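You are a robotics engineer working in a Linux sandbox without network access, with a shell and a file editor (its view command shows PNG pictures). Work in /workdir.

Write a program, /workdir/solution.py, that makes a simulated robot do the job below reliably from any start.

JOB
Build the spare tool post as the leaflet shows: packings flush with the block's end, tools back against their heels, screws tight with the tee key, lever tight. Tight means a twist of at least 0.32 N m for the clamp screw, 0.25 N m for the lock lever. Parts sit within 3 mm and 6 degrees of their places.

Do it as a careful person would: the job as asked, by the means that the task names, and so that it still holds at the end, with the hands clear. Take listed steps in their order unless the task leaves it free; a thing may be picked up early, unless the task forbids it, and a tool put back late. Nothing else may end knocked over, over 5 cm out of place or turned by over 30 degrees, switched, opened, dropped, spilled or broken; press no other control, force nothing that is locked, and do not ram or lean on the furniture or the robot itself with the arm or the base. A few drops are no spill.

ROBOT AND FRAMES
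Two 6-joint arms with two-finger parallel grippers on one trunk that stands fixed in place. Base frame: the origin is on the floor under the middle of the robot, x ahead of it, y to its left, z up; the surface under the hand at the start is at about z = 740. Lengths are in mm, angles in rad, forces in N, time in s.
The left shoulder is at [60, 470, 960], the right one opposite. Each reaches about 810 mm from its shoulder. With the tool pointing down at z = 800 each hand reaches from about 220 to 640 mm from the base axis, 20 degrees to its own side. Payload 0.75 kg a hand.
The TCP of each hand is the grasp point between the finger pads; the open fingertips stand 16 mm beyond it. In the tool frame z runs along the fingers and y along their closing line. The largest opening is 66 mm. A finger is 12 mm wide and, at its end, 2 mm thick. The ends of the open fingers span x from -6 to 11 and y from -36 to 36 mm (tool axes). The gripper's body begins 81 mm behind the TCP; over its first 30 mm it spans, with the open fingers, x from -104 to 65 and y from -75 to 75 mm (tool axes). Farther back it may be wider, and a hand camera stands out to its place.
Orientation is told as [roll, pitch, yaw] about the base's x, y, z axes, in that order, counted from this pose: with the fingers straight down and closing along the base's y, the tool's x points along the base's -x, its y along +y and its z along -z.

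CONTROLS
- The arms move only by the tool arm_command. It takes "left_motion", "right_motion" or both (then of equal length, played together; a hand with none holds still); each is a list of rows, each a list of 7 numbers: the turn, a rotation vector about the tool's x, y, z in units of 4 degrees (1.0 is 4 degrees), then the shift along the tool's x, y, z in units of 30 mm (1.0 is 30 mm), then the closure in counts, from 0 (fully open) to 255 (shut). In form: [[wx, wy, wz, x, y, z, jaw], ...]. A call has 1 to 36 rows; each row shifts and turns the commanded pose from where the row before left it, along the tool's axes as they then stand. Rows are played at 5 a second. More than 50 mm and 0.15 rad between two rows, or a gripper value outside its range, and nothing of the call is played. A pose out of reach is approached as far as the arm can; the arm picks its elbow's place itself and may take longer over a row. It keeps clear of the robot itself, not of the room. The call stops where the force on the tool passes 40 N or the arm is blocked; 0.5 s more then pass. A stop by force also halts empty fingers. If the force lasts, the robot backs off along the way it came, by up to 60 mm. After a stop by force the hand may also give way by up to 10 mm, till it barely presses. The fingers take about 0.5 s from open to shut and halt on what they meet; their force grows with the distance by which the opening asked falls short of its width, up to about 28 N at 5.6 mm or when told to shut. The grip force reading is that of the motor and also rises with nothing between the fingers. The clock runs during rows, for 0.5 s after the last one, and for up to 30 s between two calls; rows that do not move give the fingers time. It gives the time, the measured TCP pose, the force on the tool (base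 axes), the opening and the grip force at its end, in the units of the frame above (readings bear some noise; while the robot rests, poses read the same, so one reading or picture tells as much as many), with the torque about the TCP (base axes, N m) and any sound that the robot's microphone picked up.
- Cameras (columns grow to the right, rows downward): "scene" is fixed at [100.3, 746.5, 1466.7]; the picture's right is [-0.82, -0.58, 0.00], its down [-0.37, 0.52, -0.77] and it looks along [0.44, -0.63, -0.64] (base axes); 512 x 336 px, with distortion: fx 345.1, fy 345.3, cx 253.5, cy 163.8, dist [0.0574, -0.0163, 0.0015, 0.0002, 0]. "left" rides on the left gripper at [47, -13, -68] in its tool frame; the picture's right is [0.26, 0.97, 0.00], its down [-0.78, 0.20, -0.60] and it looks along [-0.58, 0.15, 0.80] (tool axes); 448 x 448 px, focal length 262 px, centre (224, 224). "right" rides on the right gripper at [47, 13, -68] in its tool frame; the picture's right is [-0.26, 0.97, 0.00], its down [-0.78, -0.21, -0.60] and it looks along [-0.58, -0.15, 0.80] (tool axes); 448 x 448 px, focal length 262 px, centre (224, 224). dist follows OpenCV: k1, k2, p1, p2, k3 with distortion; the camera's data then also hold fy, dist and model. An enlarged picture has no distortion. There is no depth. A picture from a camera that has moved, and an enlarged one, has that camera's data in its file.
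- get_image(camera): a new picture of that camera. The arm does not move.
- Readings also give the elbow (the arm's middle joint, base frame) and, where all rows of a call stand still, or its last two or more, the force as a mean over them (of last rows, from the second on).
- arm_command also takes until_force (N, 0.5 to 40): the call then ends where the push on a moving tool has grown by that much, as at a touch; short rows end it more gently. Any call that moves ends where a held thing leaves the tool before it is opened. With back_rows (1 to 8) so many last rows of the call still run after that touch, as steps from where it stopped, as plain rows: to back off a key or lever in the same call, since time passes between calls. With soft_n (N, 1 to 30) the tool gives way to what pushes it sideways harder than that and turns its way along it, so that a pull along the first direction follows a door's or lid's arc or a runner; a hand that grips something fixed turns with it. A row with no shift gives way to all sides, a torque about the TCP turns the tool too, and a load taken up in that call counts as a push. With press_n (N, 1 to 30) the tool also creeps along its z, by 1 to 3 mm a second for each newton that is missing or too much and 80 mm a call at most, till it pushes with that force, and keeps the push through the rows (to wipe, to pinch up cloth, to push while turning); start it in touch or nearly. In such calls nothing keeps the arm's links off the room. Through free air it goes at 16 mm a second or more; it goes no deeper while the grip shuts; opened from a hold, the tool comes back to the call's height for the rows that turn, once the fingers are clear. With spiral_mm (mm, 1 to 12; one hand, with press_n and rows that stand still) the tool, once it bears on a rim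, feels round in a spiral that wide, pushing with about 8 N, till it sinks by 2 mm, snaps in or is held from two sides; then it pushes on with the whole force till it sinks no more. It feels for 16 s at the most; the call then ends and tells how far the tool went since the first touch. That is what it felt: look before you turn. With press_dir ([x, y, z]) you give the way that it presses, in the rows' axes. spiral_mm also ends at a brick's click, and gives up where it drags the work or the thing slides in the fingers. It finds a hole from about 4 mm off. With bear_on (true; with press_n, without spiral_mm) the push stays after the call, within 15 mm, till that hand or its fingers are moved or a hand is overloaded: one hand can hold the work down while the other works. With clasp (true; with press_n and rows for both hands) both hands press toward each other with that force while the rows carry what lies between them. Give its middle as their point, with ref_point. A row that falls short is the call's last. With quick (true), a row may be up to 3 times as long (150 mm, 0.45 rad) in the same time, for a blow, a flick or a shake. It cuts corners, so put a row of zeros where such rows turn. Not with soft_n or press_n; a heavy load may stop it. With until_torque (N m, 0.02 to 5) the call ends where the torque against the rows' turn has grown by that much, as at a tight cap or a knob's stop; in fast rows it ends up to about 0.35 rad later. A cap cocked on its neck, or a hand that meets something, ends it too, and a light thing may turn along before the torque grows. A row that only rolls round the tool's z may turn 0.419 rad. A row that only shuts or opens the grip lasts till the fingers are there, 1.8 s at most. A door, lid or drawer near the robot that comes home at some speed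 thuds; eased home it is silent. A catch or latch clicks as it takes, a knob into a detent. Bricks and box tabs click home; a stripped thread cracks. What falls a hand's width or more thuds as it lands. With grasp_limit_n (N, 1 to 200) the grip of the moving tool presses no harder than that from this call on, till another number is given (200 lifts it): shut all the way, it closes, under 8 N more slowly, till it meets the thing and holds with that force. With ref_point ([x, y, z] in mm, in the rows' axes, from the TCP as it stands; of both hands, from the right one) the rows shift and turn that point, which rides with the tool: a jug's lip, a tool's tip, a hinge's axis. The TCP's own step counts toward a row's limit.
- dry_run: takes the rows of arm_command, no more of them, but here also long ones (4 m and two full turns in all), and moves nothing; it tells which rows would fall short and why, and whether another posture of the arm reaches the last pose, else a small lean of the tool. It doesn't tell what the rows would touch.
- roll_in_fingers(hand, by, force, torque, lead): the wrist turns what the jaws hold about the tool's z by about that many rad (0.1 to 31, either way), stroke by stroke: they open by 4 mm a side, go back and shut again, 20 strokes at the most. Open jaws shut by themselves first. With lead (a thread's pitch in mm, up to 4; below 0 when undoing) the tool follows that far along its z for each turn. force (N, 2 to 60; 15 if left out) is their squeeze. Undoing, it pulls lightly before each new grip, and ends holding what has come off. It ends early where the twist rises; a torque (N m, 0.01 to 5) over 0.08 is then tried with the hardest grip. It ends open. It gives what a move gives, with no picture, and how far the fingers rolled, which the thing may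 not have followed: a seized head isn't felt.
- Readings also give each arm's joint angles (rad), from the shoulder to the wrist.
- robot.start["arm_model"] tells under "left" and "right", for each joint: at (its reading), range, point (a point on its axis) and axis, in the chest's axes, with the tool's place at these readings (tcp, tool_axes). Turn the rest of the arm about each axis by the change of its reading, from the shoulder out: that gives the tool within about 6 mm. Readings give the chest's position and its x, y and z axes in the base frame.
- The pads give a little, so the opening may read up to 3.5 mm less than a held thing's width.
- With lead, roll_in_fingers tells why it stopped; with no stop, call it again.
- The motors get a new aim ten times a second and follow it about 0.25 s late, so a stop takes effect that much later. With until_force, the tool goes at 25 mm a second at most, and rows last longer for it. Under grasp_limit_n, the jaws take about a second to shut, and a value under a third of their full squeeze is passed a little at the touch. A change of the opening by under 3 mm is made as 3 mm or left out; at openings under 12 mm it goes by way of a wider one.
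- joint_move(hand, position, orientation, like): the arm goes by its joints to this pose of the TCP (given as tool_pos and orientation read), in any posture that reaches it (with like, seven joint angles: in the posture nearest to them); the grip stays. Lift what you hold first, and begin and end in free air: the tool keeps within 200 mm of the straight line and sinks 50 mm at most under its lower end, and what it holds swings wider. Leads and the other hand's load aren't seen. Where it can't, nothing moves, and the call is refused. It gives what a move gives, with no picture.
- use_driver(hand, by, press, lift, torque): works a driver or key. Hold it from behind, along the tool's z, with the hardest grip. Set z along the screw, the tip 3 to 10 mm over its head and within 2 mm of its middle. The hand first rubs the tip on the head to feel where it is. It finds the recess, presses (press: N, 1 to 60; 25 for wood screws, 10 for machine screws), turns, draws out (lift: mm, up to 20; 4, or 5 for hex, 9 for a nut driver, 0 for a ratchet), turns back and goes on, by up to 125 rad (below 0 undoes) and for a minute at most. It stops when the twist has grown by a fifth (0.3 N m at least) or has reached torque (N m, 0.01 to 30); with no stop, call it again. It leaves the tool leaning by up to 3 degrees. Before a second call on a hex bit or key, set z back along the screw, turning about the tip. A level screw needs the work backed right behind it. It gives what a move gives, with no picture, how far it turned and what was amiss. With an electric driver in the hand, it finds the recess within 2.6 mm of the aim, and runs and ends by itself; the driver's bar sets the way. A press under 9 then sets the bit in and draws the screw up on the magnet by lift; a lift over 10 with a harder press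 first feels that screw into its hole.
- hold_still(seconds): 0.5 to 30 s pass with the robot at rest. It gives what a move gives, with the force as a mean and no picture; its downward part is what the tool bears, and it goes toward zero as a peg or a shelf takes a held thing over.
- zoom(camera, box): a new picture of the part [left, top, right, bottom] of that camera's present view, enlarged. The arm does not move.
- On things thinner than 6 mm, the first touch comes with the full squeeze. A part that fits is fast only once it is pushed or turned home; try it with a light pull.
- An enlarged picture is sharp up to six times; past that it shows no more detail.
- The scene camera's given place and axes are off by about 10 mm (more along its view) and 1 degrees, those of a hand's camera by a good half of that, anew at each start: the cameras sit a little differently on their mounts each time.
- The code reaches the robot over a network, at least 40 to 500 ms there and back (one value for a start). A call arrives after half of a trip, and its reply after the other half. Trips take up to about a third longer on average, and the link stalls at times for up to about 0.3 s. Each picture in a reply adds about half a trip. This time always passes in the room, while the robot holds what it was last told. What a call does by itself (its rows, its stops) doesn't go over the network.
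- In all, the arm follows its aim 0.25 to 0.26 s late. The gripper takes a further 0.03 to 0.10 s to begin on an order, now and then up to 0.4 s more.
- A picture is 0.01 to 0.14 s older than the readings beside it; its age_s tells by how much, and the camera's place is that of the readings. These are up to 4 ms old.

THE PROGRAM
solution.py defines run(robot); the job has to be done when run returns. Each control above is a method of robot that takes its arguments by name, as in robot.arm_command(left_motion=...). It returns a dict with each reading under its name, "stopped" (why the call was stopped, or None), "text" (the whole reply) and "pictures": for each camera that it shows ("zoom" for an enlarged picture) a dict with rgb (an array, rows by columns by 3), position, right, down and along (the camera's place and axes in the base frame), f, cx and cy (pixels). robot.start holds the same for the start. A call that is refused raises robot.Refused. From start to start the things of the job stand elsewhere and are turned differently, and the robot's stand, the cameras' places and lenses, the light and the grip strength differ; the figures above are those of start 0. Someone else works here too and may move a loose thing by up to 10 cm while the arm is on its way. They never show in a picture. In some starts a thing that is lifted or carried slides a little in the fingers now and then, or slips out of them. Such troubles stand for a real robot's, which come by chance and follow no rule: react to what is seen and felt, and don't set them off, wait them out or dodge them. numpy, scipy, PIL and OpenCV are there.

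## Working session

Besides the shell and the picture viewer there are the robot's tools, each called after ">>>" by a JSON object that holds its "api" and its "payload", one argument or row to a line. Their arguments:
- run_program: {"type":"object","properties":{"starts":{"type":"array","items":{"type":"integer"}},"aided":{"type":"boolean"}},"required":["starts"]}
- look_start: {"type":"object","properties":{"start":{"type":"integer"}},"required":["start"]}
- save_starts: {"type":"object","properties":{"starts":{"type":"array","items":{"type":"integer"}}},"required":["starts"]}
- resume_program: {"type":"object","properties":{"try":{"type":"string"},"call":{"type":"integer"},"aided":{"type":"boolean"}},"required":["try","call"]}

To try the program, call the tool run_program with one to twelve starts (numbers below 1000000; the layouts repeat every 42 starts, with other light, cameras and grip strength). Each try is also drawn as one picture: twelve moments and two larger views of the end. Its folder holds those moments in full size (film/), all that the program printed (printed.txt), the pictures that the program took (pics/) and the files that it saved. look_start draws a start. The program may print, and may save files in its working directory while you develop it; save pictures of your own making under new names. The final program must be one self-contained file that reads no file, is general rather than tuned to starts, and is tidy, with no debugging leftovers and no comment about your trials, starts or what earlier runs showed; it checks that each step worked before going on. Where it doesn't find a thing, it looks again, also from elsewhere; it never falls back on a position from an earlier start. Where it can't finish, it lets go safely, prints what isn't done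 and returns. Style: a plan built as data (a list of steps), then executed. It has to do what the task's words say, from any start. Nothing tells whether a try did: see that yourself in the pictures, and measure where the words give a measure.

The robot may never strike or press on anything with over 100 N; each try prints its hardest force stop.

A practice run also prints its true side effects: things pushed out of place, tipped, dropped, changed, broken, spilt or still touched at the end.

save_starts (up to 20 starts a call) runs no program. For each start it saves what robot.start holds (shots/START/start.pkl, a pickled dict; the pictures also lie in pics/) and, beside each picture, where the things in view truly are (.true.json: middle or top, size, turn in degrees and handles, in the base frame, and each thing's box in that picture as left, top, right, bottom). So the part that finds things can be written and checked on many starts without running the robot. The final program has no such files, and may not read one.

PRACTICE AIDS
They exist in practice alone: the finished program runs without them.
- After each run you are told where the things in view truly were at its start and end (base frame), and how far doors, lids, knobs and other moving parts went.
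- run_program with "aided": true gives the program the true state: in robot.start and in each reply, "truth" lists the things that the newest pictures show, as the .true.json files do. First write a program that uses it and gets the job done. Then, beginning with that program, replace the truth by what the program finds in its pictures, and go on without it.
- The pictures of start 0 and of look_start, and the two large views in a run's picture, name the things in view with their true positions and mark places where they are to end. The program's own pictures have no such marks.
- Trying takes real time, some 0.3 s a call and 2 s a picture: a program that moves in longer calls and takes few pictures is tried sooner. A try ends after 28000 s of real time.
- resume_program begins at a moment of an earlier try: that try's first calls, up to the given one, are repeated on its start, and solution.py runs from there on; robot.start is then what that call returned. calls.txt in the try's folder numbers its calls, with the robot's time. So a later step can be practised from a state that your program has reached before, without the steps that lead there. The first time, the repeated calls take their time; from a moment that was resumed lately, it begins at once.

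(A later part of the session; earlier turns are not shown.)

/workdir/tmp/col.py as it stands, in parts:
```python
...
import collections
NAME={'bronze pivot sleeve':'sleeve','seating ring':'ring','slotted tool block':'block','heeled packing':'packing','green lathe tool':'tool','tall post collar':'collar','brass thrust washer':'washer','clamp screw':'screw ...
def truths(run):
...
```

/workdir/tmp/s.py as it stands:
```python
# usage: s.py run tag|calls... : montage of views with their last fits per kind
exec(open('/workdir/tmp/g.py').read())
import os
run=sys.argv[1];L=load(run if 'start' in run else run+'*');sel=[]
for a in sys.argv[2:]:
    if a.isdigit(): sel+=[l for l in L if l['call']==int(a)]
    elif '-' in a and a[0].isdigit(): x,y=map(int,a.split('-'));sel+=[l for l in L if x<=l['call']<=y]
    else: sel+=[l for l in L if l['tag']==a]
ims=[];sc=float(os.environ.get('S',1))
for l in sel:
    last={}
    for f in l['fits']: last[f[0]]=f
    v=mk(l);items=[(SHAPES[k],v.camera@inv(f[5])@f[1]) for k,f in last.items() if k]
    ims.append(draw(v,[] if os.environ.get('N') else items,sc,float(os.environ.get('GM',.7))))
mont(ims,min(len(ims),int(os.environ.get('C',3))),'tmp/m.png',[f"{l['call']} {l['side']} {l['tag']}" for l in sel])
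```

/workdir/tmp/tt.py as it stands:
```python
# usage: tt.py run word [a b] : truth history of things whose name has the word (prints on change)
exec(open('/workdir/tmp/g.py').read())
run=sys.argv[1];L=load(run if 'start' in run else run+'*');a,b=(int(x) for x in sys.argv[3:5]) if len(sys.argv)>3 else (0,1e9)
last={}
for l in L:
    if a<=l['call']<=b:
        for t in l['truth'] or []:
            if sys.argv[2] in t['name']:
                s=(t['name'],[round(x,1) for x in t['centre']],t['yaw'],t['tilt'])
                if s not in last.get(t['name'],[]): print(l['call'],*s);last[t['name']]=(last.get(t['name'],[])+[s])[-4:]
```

View /workdir/tmp/m.png

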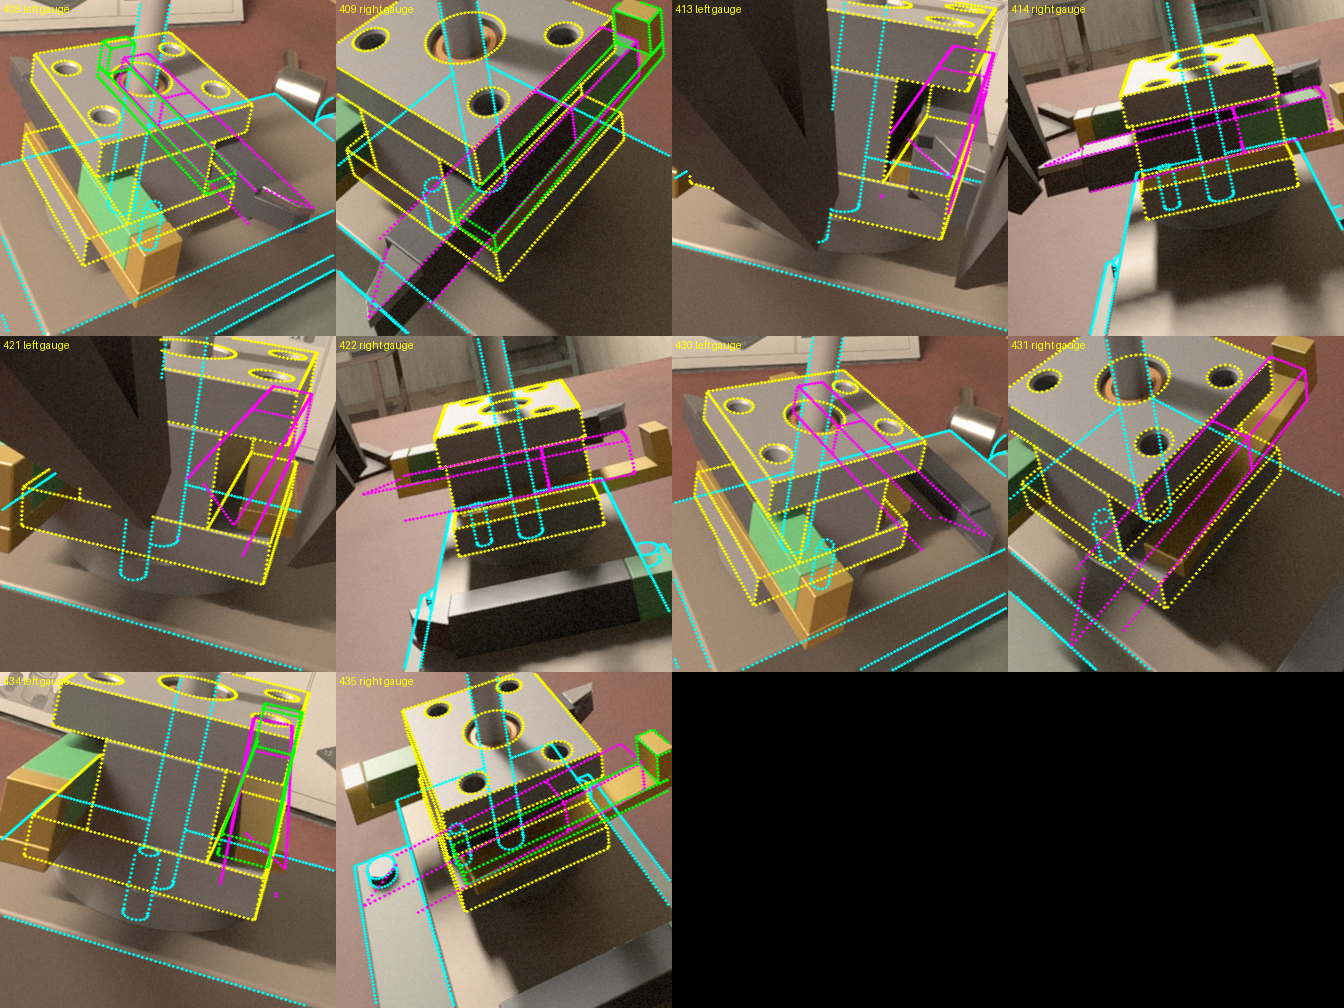

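```bash
cd /workdir && W=150 ./L 061_start58 | grep -v -E "wrench|crank [0-9]|entry|lined (sleeve|ring|block)|seated" | sed -n 1,130p
```

```text
/workdir/runs/061_start58
 0 0s ##### calibrate the arms on the slide
 44 104s ##### find the parts
 74 155s ##### bring the parts within reach
 74 155s ##### put the sleeve on
 78 163s inspect sleeve True [486.2 187.0 739.7 | -0.2 -0.2 0.0] (rot [-0.15 -0.2 0.04] mm [0.42 -0.98 -0.14])
 89 199s take sleeve left skew 0 moved (rot [0.1 0.14 0.] mm [0.69 -1.18 -0.08]) opening 17.1 of 18 tilt 52 score 0.63
 110 237s released (rot [-0.41 0.1 -0.01] mm [0.68 0.13 1.42]) ([410.0, 80.0, 818.0], -140.0, 0)
 110 237s ##### put the ring on
 114 248s inspect ring True [552.6 130.8 740.3 | 1.1 0.1 159.6] (rot [-1.02 0.37 17.19] mm [0.25 0.01 0.47])
 124 271s take ring left skew 0 moved (rot [0.03 0.47 -0.39] mm [0.56 -0.36 0.51]) opening 53.2 of 54 tilt 21 score 0.85
 148 328s released (rot [0.21 0.6 1.6] mm [-0.29 -0.24 0.8]) ([410.0, 80.0, 798.0], -90.0, 0)
 148 328s ##### put the block on
   TB put_on_stud,locate,is_there,_i,inspect,look_from_above,travel,arrive,follow,trace Trouble: the left wrist would have to swing round
 158 356s inspect block True [299.2 183.6 739.6 | -0.1 0.0 115.7] (rot [-0.17 -0.04 -0.36] mm [0.12 -0.96 -0.39])
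 165 375s take block left skew 0 moved (rot [-0.38 0.19 0.39] mm [-0.37 1.22 0.56]) opening 51.8 of 52 tilt 53 score 0.77
 197 443s released (rot [-0.18 0.26 1.05] mm [-0.16 0.28 1.23]) ([411.0, 80.0, 823.0], -89.0, 0)
 197 443s ##### put packing 1 in
 201 455s inspect packing True [267.0 378.8 748.5 | -24.5 -11.1 36.2] (rot [-12.24 -14.07 -1.27] mm [2.31 -1.62 -2.09])
 211 481s take packing left skew 0 moved (rot [0.03 -0.03 -0.27] mm [0.47 -0.45 0.74]) opening 10.9 of 12 tilt 30 score 0.94
 218 501s set_down [250.0 167.5 740.0 | 0.0 0.0 0.0]
 222 511s inspect packing True [251.0 165.7 738.4 | -0.6 0.1 -0.2] (rot [-0.57 0.14 -0.2] mm [1.04 -1.79 -1.6])
 231 543s take packing left skew 0 moved (rot [0.11 0.18 -0.] mm [-0.34 1.97 1.04]) opening 10.9 of 12 tilt 7 score 0.89
 236 554s lined packing [-0.2 -0.39 -1.29] [0.3 -11.82 -4.24] left [0.23 0.43 -0.16]
 238 554s lined packing [-0.12 -0.08 0.14] [0.53 0.22 -0.12] left [0.53 0.22 -0.12]
 242 566s inside (rot [-0.61 0.03 -0.32] mm [-0.27 -1.16 -0.24])
 251 590s off packing 0 [0.1 -0.79 0.15] (-89.0, 0, [[-13.6, 20.2]])
 251 590s ##### put packing 2 in
 255 601s inspect packing True [229.2 295.4 741.6 | -3.4 3.3 -164.8] (rot [3.52 -0.28 0.46] mm [0.19 0.47 -0.46])
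 267 634s take packing left skew 0 moved (rot [-0.28 0.06 0.02] mm [-0.75 -0.23 0.44]) opening 5.9 of 7 tilt 49 score 0.90
 273 650s set_down [250.0 167.5 740.0 | 0.0 0.0 -60.0]
 277 661s inspect packing True [247.9 166.7 740.1 | -1.9 -0.4 -60.8] (rot [-1.27 1.48 -0.76] mm [-2.08 -0.8 0.14])
 284 679s take packing left skew 0 moved (rot [0.07 -0.17 -0.22] mm [-0.39 -0.16 -0.31]) opening 10.9 of 12 tilt 15 score 0.98
 293 702s lined packing [0.9 0.08 -0.87] [0.87 12.72 -1.81] left [0.46 -0.31 -0.25]
 296 704s inside (rot [-0.62 -0.09 -6.58] mm [-3.29 -8.91 2.81])
 302 715s lined packing [0.45 -0.37 5.28] [5.18 4.55 -1.92] left [0. -0.29 -0.21]
 306 720s lined packing [0.35 0.26 -0.17] [0.16 0.63 -0.96] left [-0.1 0.23 -0.78]
 310 725s inside (rot [0.2 -0.51 -0.09] mm [-0.24 0.3 0.03])
 319 751s off packing 1 [20.44 -0.1 0.33] (-86.0, 0, [[-12.6, 20.9], [-7.5, -21.5]])
 319 751s off packing 1 [20.44 -0.1 0.33] (-86.0, 0, [[-12.6, 20.9], [-7.5, -21.5]])
 331 778s off packing 1 [-0.09 0.02 2.05] (-86.0, 0, [[-12.6, 20.9], [13.6, -21.0]])
 331 778s ##### put tool 1 in
 336 792s off packing 0 [0.2 -0.59 -0.11] (-86.0, 0, [[-12.6, 20.9], [13.6, -21.0]])
 340 800s inspect tool True [482.7 330.3 738.3 | -0.2 0.0 -156.6] (rot [0.24 0.11 -0.05] mm [1.75 -0.12 -1.45])
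 349 820s take tool left skew 0 moved (rot [0.08 -0.08 -0.09] mm [1. 0.09 -0.49]) opening 11.2 of 12 tilt 15 score 0.92
 357 845s lined tool [1. 1.15 -0.19] [-1.34 -9.13 -6.1] left [-0.2 0.48 0.47]
 364 855s lined tool [0.21 -0.13 0.07] [-0.34 0.59 0.17] left [0.5 -0.71 0.08]
 367 858s inside (rot [0.71 -0.53 -0.36] mm [1.21 -1.44 0.35])
 376 878s off tool 0 [2.48 0.11 0.75] (-86.0, 0, [[-13.6, 21.0], [13.6, -21.0], [4.5, 21.7]])
 376 878s off tool 0 [2.48 0.11 0.75] (-86.0, 0, [[-13.6, 21.0], [13.6, -21.0], [4.5, 21.7]])
 390 915s off tool 0 [0. 0.64 1.1] (-86.0, 0, [[-14.6, 21.1], [13.6, -21.0], [1.5, 20.9]])
 390 915s off packing 0 [-1.52 -0.08 0.47] (-86.0, 0, [[-14.6, 21.1], [13.6, -21.0], [1.5, 20.9]])
 390 915s off packing 0 [-1.52 -0.08 0.47] (-86.0, 0, [[-14.6, 21.1], [13.6, -21.0], [1.5, 20.9]])
 403 942s off tool 0 [0. -0.43 -0.2] (-86.0, 0, [[-12.6, 20.9], [13.6, -21.0], [3.5, 20.8]])
 403 942s off packing 0 [0.77 -0.71 -0.82] (-86.0, 0, [[-12.6, 20.9], [13.6, -21.0], [3.5, 20.8]])
 403 942s ##### put tool 2 in
 408 956s off packing 1 [-0.18 -0.13 2.62] (-86.0, 0, [[-12.6, 20.9], [13.6, -21.0], [3.5, 20.8]])
 408 956s off packing 1 [-0.18 -0.13 2.62] (-86.0, 0, [[-12.6, 20.9], [13.6, -21.0], [3.5, 20.8]])
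 420 990s off packing 1 [0.09 -0.69 0.54] (-86.0, 0, [[-12.6, 20.9], [12.6, -20.9], [3.5, 20.8]])
 424 1002s inspect tool True [520.6 553.4 737.4 | -0.3 -0.4 14.8] (rot [-0.25 -0.44 0.41] mm [0.68 0.93 -2.59])
 433 1021s take tool left skew 0 moved (rot [0.38 0.32 0.11] mm [0.14 -0.35 -0.73]) opening 11.5 of 12 tilt 0 score 0.90
 445 1056s lined tool [0.36 0.43 -0.13] [-4.21 12.5 -7.57] left [-0.66 -0.23 -0.69]
 448 1059s lined tool [0.44 -0.2 -0.01] [-0.24 -0.17 -1.01] left [0.46 0.19 0.4]
 452 1064s inside (rot [0.57 0.11 1.57] mm [0.43 0.18 0.46])
 463 1094s off tool 1 [6.4 0.92 -1.28] (-86.0, 0, [[-12.6, 20.9], [12.6, -20.9], [3.5, 20.8], [-9.6, -22.4]])
 463 1094s off tool 1 [6.4 0.92 -1.28] (-86.0, 0, [[-12.6, 20.9], [12.6, -20.9], [3.5, 20.8], [-9.6, -22.4]])
 486 1158s off tool 1 [8.27 1.48 0.7] (-86.0, 0, [[-12.6, 20.9], [12.6, -20.9], [3.5, 20.8]])
 486 1158s off tool 1 [8.27 1.48 0.7] (-86.0, 0, [[-12.6, 20.9], [12.6, -20.9], [3.5, 20.8]])
 503 1198s off tool 1 [0. 0.13 0.92] (-86.0, 0, [[-12.6, 20.9], [12.6, -20.9], [3.5, 20.8]])
 503 1198s off packing 1 [0.05 -0.22 1.07] (-86.0, 0, [[-12.6, 20.9], [12.6, -20.9], [3.5, 20.8]])
 503 1198s ##### run screw 1 down
 508 1214s inspect screw False [205.7 662.0 746.2 | 0.0 0.0 0.0] (rot [0. 0. 0.] mm [0. 0. 0.])
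 542 1299s inspect screw True [297.5 -63.4 741.9 | 0.0 82.2 -71.6] (rot [-0.71 -0.24 -0.08] mm [0.2 1.29 -1.93])
 549 1320s take screw right skew 0 moved (rot [-0.78 -0.26 -0.35] mm [0.52 -0.34 1.05]) opening 11.8 of 13 tilt 17 score 0.56
 553 1332s over [0.38 2.36 0.62] [-4.66 -1.69 -18.16]
 561 1345s over [0.36 0.17 0.55] [0.13 -0.5 -1.81]
 571 1362s in (rot [-1.31 -0.6 -0.29] mm [0.49 0.04 -6.47])
 577 1374s started (rot [0.72 -0.05 -36.32] mm [0.43 0.19 -7.22]) ([396.0, 101.0, 852.0], -153.0, 0)
 577 1374s ran 7.28 ([396.0, 101.0, 852.0], -153.0, 0) (-89.0, 0, [[-12.6, 20.2], [13.6, -21.2], [3.4, 20.9]])
 577 1374s strokes left 20 140 [0.8 0.38 1.72 0.06 0.72 2.79]
 620 1505s ran 2.81 ([395.0, 101.0, 847.0], -176.0, 0) (-88.0, 0, [[-12.3, 21.4], [13.3, -20.5], [3.7, 20.9]])
 620 1505s strokes left 20 140 [0.8 0.39 1.73 0.06 0.71 2.79]
 639 1559s ran 0.66 ([395.0, 101.0, 845.0], -57.0, 0) (-87.0, 0, [[-11.9, 21.7], [13.9, -20.8], [5.1, 20.8]])
 639 1559s strokes left 20 140 [0.79 0.39 1.72 0.09 0.7 -0.38]
 651 1597s !! arm_command stopped in row 8 (left hand): the held thing left the tool
 664 1629s ran -0.27 ([395.0, 101.0, 844.0], -126.0, 0) (-88.0, 0, [[-11.3, 21.4], [14.3, -20.5], [4.7, 20.8]])
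 664 1629s ##### run screw 2 down
 668 1638s inspect screw True [308.2 -212.7 742.4 | 0.0 82.1 -167.2] (rot [-0.17 0.94 4.75] mm [0.28 4.98 -1.41])
 679 1664s take screw right skew 0 moved (rot [-0.16 0.69 0.69] mm [0.19 1.21 1.7]) opening 12.0 of 13 tilt 19 score 0.56
 685 1681s set_down [421.4 -487.7 743.8 | 0.0 -83.0 60.0]
 689 1690s inspect screw True [422.1 -488.2 741.8 | 0.0 82.2 -119.9] (rot [89.18 154.62 -23.15] mm [0.65 -0.51 -1.94])
 706 1727s take screw right skew 0 moved (rot [-0.19 0.11 -0.4] mm [0.62 -0.47 -0.78]) opening 11.8 of 13 tilt 15 score 0.54
 712 1746s over [-0.12 0.97 -1.02] [2.44 -0.76 -18.34]
 720 1759s over [-1.14 -1.82 0.97] [1.1 0.02 0.38]
 728 1772s in (rot [0.67 0.7 0.19] mm [-0.55 0.68 -6.88])
 733 1780s started (rot [0.86 0.47 -23.81] mm [-0.08 0.74 -7.14]) ([396.0, 58.0, 852.0], -95.0, 0)
 733 1780s ran 7.36 ([396.0, 58.0, 852.0], -95.0, 0) (-91.0, 0, [[-12.4, 20.8], [14.4, -20.8], [3.6, 21.1]])
 733 1780s strokes right 20 140 [0.94 0.86 0.86 0.17 1.13 -0.09]
 783 1923s ran 2.07 ([396.0, 59.0, 847.0], -112.0, 0) (-91.0, 0, [[-11.4, 20.8], [14.4, -20.8], [5.6, 21.1]])
 783 1923s strokes right 20 140 [0.94 0.86 0.88 0.17 1.11 -0.09]
 799 1968s ran 0.22 ([396.0, 58.0, 845.0], 132.0, 0) (-91.0, 0, [[-12.4, 20.8], [13.4, -20.8], [4.6, 22.1]])
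 799 1968s strokes right 20 140 [0.98 0.83 0.94 0.03 1.05 0.35]
 812 2006s !! arm_command stopped in row 9 (right hand): the held thing left the tool
 819 2025s ran -0.17 ([398.0, 59.0, 844.0], -44.0, 0) (-86.0, 0, [[-11.6, 20.9], [13.5, -22.0], [5.5, 20.7]])
 819 2025s ##### run screw 3 down
 823 2036s inspect screw True [317.1 -380.7 742.3 | -0.0 82.0 118.8] (rot [0.94 0.51 -0.43] mm [1.81 3.56 -1.06])
 830 2059s take screw right skew 0 moved (rot [0.35 0.2 -1.04] mm [0.66 0.77 1.03]) opening 11.5 of 13 tilt 17 score 0.61
 837 2081s set_down [229.1 -10.0 743.8 | 54.7 77.8 85.3]
 842 2101s inspect screw True [229.2 -9.3 744.5 | 51.6 77.3 82.2] (rot [0.42 -0.72 -0.14] mm [0.07 0.68 0.7])
 854 2138s take screw left skew 0 moved (rot [0.15 -0.25 0.37] mm [-1.03 0.49 -0.3]) opening 12.0 of 13 tilt 24 score 0.57
 859 2156s over [2.24 0.01 0.93] [3.28 1.71 -14.38]
 863 2161s over [0.28 -0.18 0.16] [0.12 -0.13 -0.98]
 868 2169s in (rot [-0.28 0.19 1.15] mm [0.2 -0.02 -7.52])
 874 2183s started (rot [-0.12 0.13 -47.96] mm [-0.28 0.11 -7.52]) ([423.0, 103.0, 852.0], 31.0, 0)
 874 2183s ran 6.98 ([423.0, 103.0, 852.0], 31.0, 0) (-87.0, 0, [[-11.9, 20.7], [13.9, -21.8], [6.1, 20.7]])
 874 2183s strokes left 20 140 [0.63 0.55 1.43 0.44 1.07 1.44]
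 899 2273s ran 2.36 ([422.0, 103.0, 847.0], 7.0, 0) (-86.0, 0, [[-11.6, 20.9], [13.6, -21.0], [5.5, 20.7]])
 899 2273s strokes left 20 140 [0.63 0.55 1.44 0.45 1.06 1.43]
 918 2325s ran 0.55 ([423.0, 102.0, 845.0], -113.0, 0) (-87.0, 0, [[-11.9, 20.7], [13.9, -21.8], [6.1, 20.7]])
 918 2325s strokes left 20 140 [0.63 0.56 1.44 0.45 1.06 1.43]
 937 2376s ran 0.05 ([424.0, 101.0, 844.0], 105.0, 0) (-90.0, 0, [[-11.0, 21.0], [14.0, -22.0], [7.0, 21.0]])
 937 2376s ##### run screw 4 down
   TB put_in_slot,set_right,push_to_heel,gauge,put_in_screw,start_thread,locate Trouble: no screw is found
   TB put_in_screw,start_thread,locate Trouble: no screw is found
   TB put_in_screw,start_thread,locate Trouble: no screw is found
   TB put_in_screw,start_thread,locate Trouble: no screw is found
1313 3233s real 2833 cpu 316
```

```bash
cd /workdir && W=150 ./L 061_start50 | grep -v -E "wrench|crank [0-9]|entry|lined (sleeve|ring|block)|seated" | sed -n 1,130p
```

```text
/workdir/runs/061_start50
 0 0s ##### calibrate the arms on the slide
 44 105s ##### find the parts
 74 164s ##### bring the parts within reach
 74 164s ##### put the sleeve on
 78 198s inspect sleeve True [509.9 497.7 740.0 | -0.0 -0.2 0.0] (rot [-0. -0.12 0.01] mm [-0.64 0.54 -0.01])
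 85 215s take sleeve left skew 0 moved (rot [0.82 -0.27 0.05] mm [-0.08 0.4 -0.88]) opening 17.1 of 18 tilt 38 score 0.69
 100 243s released (rot [0.01 -0.25 -0.29] mm [-0.13 -0.16 1.44]) ([460.0, 80.0, 818.0], -177.0, 0)
 100 243s ##### put the ring on
 104 253s inspect ring True [359.7 282.9 738.7 | -0.0 0.3 95.4] (rot [-0.27 -0.05 4.71] mm [-0.32 -0.1 -1.54])
   TB put_on_stud,thread_on,fetch,take,close_on Trouble: the ring is not where it was
 114 282s inspect ring False [359.7 282.9 738.7 | -0.0 0.3 95.4] (rot [0. 0. 0.] mm [0. 0. 0.])
 148 364s inspect ring True [406.2 237.0 738.9 | -0.3 0.3 92.7] (rot [-0.28 -0.3 -0.79] mm [0.66 0.53 -1.75])
 156 383s take ring left skew 0 moved (rot [0.07 0.82 0.14] mm [0.23 0.18 1.34]) opening 53.0 of 54 tilt 22 score 0.85
 185 439s released (rot [-0.36 0.16 0.03] mm [0.46 0.1 0.44]) ([460.0, 80.0, 798.0], -90.0, 0)
 185 439s ##### put the block on
 189 448s inspect block True [487.5 219.7 739.9 | -0.3 0.5 -77.3] (rot [0.35 -0.85 179.09] mm [-0.4 0.58 0.28])
 199 467s take block left skew 0 moved (rot [-0.41 -0.43 -0.02] mm [-0.5 0.08 0.51]) opening 51.8 of 52 tilt 45 score 0.75
 225 514s released (rot [-0.14 0.01 0.3] mm [-0.27 0.71 0.82]) ([460.0, 80.0, 823.0], -90.0, 0)
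 225 514s ##### put packing 1 in
 229 524s inspect packing True [430.7 423.8 738.7 | 0.2 -0.3 -35.5] (rot [-0.28 -0.17 0.07] mm [-0.05 0.89 -3.85])
 233 536s inspect packing True [462.4 401.8 738.9 | 3.9 -0.2 144.8] (rot [-4.59 2.18 -4.79] mm [-4.88 1.86 -2.71])
 247 569s take packing left skew 0 moved (rot [-0.42 0.2 -0.29] mm [-1.9 0.9 -0.56]) opening 10.8 of 12 tilt 4 score 0.64
 253 580s set_down [352.8 264.0 740.0 | 0.0 0.0 90.0]
 257 592s inspect packing True [352.9 284.2 739.3 | -2.9 0.3 88.0] (rot [-0.37 -2.89 -1.95] mm [0.06 20.22 -0.68])
 267 618s take packing left skew 0 moved (rot [0.04 2.07 0.15] mm [0.95 10.34 -0.96]) opening 10.8 of 12 tilt 22 score 0.68
 277 638s lined packing [-2.49 -0.25 -0.55] [-1.46 -11.76 -6.76] left [-0.86 -0.42 -0.14]
 284 648s lined packing [-2.14 0.72 -0.52] [-1.77 -2.56 0.82] left [0.55 -0.19 -0.15]
 287 650s inside (rot [0.01 7.6 0.71] mm [-2.85 -0.32 -3.71])
 296 664s lined packing [0.39 -0.74 0.25] [-3.32 4.43 1.51] left [-1.13 1.42 -0.49]
 301 670s lined packing [0.03 1.49 0.72] [-1.55 3.89 -1.23] left [0.53 0.14 -0.06]
 308 679s lined packing [1.51 -3.79 -0.77] [3.14 -0.43 0.96] left [-0.41 -0.63 0.75]
 311 682s lined packing [-0.55 -0.54 0.27] [-0.23 -1.03 0.74] left [0.09 0.01 0.23]
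 314 685s inside (rot [-2.87 10.51 3.4] mm [-1.65 -1.13 -1.9])
 325 709s off packing 0 [4.89 0.5 -1.62] (-90.0, 0, [[-6.0, 22.0]])
 325 709s off packing 0 [4.89 0.5 -1.62] (-90.0, 0, [[-6.0, 22.0]])
 338 738s off packing 0 [2.75 0.07 1.56] (-90.0, 0, [[-10.0, 21.0]])
 338 738s off packing 0 [2.75 0.07 1.56] (-90.0, 0, [[-10.0, 21.0]])
 349 754s off packing 0 [1.23 -0.19 -0.59] (-90.0, 0, [[-12.0, 21.0]])
 349 754s ##### put packing 2 in
 353 765s inspect packing False [430.7 423.8 738.7 | 0.2 -0.3 -35.5] (rot [0. 0. 0.] mm [0. 0. 0.])
 387 846s inspect packing True [296.9 441.6 750.3 | -91.2 -7.5 -83.0] (rot [-7.94 3.47 -1.95] mm [-1.08 0.64 2.43])
 400 874s take packing left skew 0 moved (rot [0.24 0.25 0.1] mm [-0.57 -0.64 0.08]) opening 5.9 of 7 tilt 32 score 0.81
 406 886s set_down [317.5 223.7 746.0 | -90.0 0.0 -60.0]
 410 896s inspect packing True [320.1 223.8 745.5 | -90.6 -0.2 -60.2] (rot [-0.45 0.39 -0.17] mm [2.63 0.1 -0.52])
 424 926s take packing left skew 0 moved (rot [0.16 0.65 -0.24] mm [-1.82 -1.1 0.21]) opening 5.9 of 7 tilt 46 score 0.85
 430 941s set_down [432.8 246.0 740.0 | 0.0 0.0 -150.0]
 434 949s inspect packing True [435.1 244.2 738.7 | 1.5 0.5 -149.8] (rot [-1.06 -1.22 0.15] mm [2.29 -1.75 -1.33])
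 447 977s take packing left skew 0 moved (rot [1.32 0.71 -0.31] mm [0.49 1.01 0.53]) opening 10.8 of 12 tilt 23 score 0.90
 457 998s lined packing [0.88 -1.12 0.07] [1.62 11.06 -0.11] left [-0.43 -0.74 -0.42]
 460 1000s inside (rot [0.12 -0.12 -0.39] mm [1.87 -0.74 -1.27])
 471 1027s off packing 1 [19.69 1.26 0.24] (-90.0, 0, [[-12.0, 21.0], [-7.0, -22.0]])
 471 1027s off packing 1 [19.69 1.26 0.24] (-90.0, 0, [[-12.0, 21.0], [-7.0, -22.0]])
 483 1053s off packing 1 [-0.34 1.11 0.33] (-90.0, 0, [[-12.0, 21.0], [13.0, -22.0]])
 483 1053s ##### put tool 1 in
 489 1070s off packing 0 [1.46 -0.31 -0.84] (-90.0, 0, [[-12.0, 21.0], [13.0, -22.0]])
 489 1070s off packing 0 [1.46 -0.31 -0.84] (-90.0, 0, [[-12.0, 21.0], [13.0, -22.0]])
 500 1094s !! arm_command stopped in row 4 (left hand): the held thing left the tool
   TB follow,send Slip: the left arm was stopped: stopped in row 4 (left hand): the held thing left the tool; the commanded pose
   TB put_in_slot,put_in_slot,set_right,shift,glide,follow,check_hold Slip: the packing is not in the fingers
 510 1115s off packing 0 [1.61 0.91 1.4] (-90.0, 0, [[-11.0, 22.0], [13.0, -22.0]])
 510 1115s off packing 0 [1.61 0.91 1.4] (-90.0, 0, [[-11.0, 22.0], [13.0, -22.0]])
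 525 1147s off packing 0 [-0.84 -0.02 0.06] (-90.0, 0, [[-14.0, 21.0], [13.0, -22.0]])
 529 1157s inspect tool True [513.3 372.5 741.8 | 0.1 -0.1 -35.4] (rot [0.02 -0.12 0.27] mm [0.94 1.46 1.58])
 538 1177s take tool left skew 0 moved (rot [-1.05 0.88 0.07] mm [0.89 0.02 0.1]) opening 11.2 of 12 tilt 15 score 0.79
 549 1204s lined tool [3.71 0.37 0.52] [0.81 -9.14 -2.38] left [1.6 -0.07 0.9]
 555 1211s lined tool [-4.92 0.26 0.1] [1.6 -1.33 1.14] left [-0.08 0.51 0.41]
 560 1217s lined tool [2.22 0.5 0.84] [-0.21 0.87 0.47] left [-0.52 -0.26 -0.67]
 563 1220s inside (rot [-0.72 -1.88 6.92] mm [-2.45 7.96 -1.06])
 567 1226s lined tool [1.82 1.65 -6.87] [3.82 -3.67 1.3] left [0.25 0.06 -0.16]
 569 1226s lined tool [0.5 -0.07 -0.24] [-0.01 0.21 -0.02] left [-0.01 0.21 -0.02]
 572 1229s inside (rot [1.96 1.16 0.94] mm [4.28 16.5 -0.04])
 581 1243s lined tool [-1.03 -3.01 -0.82] [-3.36 -11.76 -1.29] left [0.38 0.11 0.09]
 586 1249s lined tool [-1.49 -0.47 0.42] [-0.34 0.65 -0.28] left [0.43 0.34 -0.17]
 589 1252s inside (rot [0.14 -2.44 3.3] mm [-1.88 8.9 -1.87])
   TB put_in_slot,slide_in Trouble: the tool does not go into its slot
 603 1295s off packing 0 [-0.26 -0.83 -0.14] (-94.0, 0, [[-12.4, 20.2], [13.6, -22.1]])
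 607 1302s inspect tool True [430.7 250.5 740.9 | 0.6 -0.6 -90.8] (rot [-0.39 -0.34 -0.49] mm [-0.46 -0.56 0.01])
 615 1321s take tool left skew 0 moved (rot [-0.32 -0.38 0.05] mm [0.09 0.01 -0.47]) opening 11.2 of 12 tilt 23 score 0.73
 621 1342s lined tool [0.44 -1.53 -0.06] [0.7 -12.09 -2.66] left [-0.22 0.17 -0.44]
 625 1346s lined tool [-0.79 -0.08 -0.33] [0.13 0.44 -0.31] left [-0.07 0.57 -0.17]
 628 1349s inside (rot [-0.27 0.25 2.42] mm [2.13 9.21 -1.74])
 637 1363s lined tool [-1.1 -0.36 -1.5] [-1.35 -9. 3.43] left [-0.63 -0.27 -0.23]
 641 1367s lined tool [0.23 -0.48 -0.77] [1.18 2.08 -1.44] left [-0.06 -0.1 0.06]
 644 1370s inside (rot [-0.13 0.29 1.85] mm [2.42 9.55 -1.83])
 653 1384s lined tool [-0.65 -0.13 -1.35] [-2.41 -5.95 1.48] left [-1.06 -0.47 -0.35]
 656 1386s inside (rot [-0.11 0.11 2.21] mm [2.34 9.35 -1.83])
   TB put_in_slot,slide_in Trouble: the tool does not go into its slot
 670 1428s off packing 0 [-0.07 -0.95 0.04] (-94.0, 0, [[-12.4, 20.2], [13.6, -22.1]])
 674 1436s inspect tool True [326.5 228.9 738.7 | -0.1 -0.4 -120.5] (rot [-0.42 0.23 -0.84] mm [0.94 0.4 -2.09])
 681 1454s take tool left skew 0 moved (rot [-0.53 0.02 0.09] mm [-1.29 -1.65 1.05]) opening 11.2 of 12 tilt 23 score 0.73
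 693 1485s lined tool [0.16 -1.24 -0.28] [-0.16 -11.92 -3.04] left [-1.32 0.76 -1.25]
 696 1487s lined tool [-1.16 0.85 0.46] [-1.22 1.67 -2.04] left [0.01 0.38 -0.37]
 703 1496s lined tool [0.95 -0.72 -1.13] [0.15 -0.41 0.38] left [-1.11 -0.09 -0.87]
 706 1499s inside (rot [1.92 -0.68 0.26] mm [2.59 13.8 1.5])
 713 1510s lined tool [-1.47 -0.65 -1.] [-2.18 -9.09 -1.1] left [0.12 0.19 -0.73]
 716 1512s inside (rot [0.09 0.48 3.94] mm [1.6 9.03 -1.75])
 721 1520s lined tool [-1.04 -0.49 -2.92] [-1.48 -4.16 0.75] left [0.41 -0.21 0.1]
 728 1529s lined tool [-0.94 -0.15 -0.49] [0.4 -0.15 0.11] left [-0.71 1.53 -1.2]
 731 1531s inside (rot [-0.41 0.37 2.] mm [1.99 9.51 -1.87])
   TB put_in_slot,slide_in Trouble: the tool does not go into its slot
 741 1563s real 1440 cpu 170
```

```bash
cd /workdir && python tmp/tt.py 061_start50 'heeled' 0 760 | awk '{printf "%s; ", $0}' | sed 's/heeled packing//g; s/\.0//g'; echo; python tmp/tt.py 061_start50 'lathe' 540 660 | awk '{printf "%s; ", $0}' | sed 's/green lathe tool//g; s/\.0//g';  S=0.75 C=4 python tmp/s.py 061_start50 227 229 231 233 235-244 255 257 259-264 286 287 559-563 627 628
```

```text
2  [311, 443, 751] 87 91; 2  [436, 424, 748] -125 0; 249  [356, 299, 774] -180 4; 255  [359, 299, 748] 178 0; 270  [453, 129, 831] 91 0; 271  [311, 443, 751] 87 91; 278  [452, 119, 825] 90 2; 286  [451, 101, 824] 90 5; 289  [453, 111, 825] 89 5; 297  [451, 114, 825] 89 5; 298  [311, 443, 751] 87 91; 298  [451, 115, 825] 89 5; 302  [449, 117, 824] 90 6; 309  [452, 117, 824] 89 3; 313  [452, 101, 825] 90 3; 314  [311, 443, 751] 87 91; 324  [454, 102, 820] 88 0; 337  [450, 101, 820] 90 0; 348  [448, 101, 820] 89 0; 402  [327, 230, 768] -98 89; 408  [333, 228, 746] -143 90; 426  [438, 246, 775] 120 0; 432  [440, 245, 748] 120 0; 432  [448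, 101, 820] 89 0; 450  [451, 31, 824] 90 1; 459  [454, 57, 823] 90 1; 470  [453, 58, 820] 90 0; 482  [473, 58, 820] 90 0; 482  [448, 101, 820] 89 0; 509  [449, 102, 820] 91 0; 524  [446, 101, 820] 90 0; 562  [472, 56, 820] 86 0; 562  [448, 100, 821] 86 1; 565  [472, 56, 821] 86 0; 565  [448, 101, 820] 86 0; 571  [472, 56, 820] 87 0; 571  [448, 100, 821] 86 0; 574  [448, 100, 820] 86 0; 588  [472, 56, 820] 86 0; 588  [448, 100, 821] 86 1; 589  [449, 100, 821] 86 1; 602  [472, 56, 821] 87 0; 602  [449, 100, 820] 86 0; 627  [472, 56, 820] 86 0; 627  [449, 100, 821] 86 0; 646  [472, 56, 820] 87 0; 718  [472, 56, 821] 87 0; 718  [449, 100, 820] 86 0; 730  [472, 56, 820] 86 0; 730  [449, 100, 821] 86 0; 
542  [665, 449, 746] -114 0; 542  [465, 128, 827] -91 2; 550  [464, 119, 824] -90 6; 556  [465, 118, 824] -90 1; 562  [468, 109, 824] -87 3; 563  [665, 449, 746] -114 0; 565  [468, 121, 825] -87 3; 568  [472, 117, 826] -94 5; 571  [472, 118, 826] -93 8; 574  [472, 129, 826] -93 8; 575  [665, 449, 746] -114 0; 582  [468, 117, 824] -94 6; 588  [470, 110, 824] -90 5; 602  [437, 250, 746] 180 0; 619  [468, 129, 828] -94 1; 620  [665, 449, 746] -114 0; 622  [469, 116, 825] -94 0; 627  [470, 110, 823] -92 0; 630  [469, 123, 823] -92 1; 638  [468, 115, 826] -94 1; 639  [665, 449, 746] -114 0; 643  [470, 110, 823] -93 0; 646  [471, 123, 823] -93 0; 655  [470, 110, 823] -92 0; 
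```

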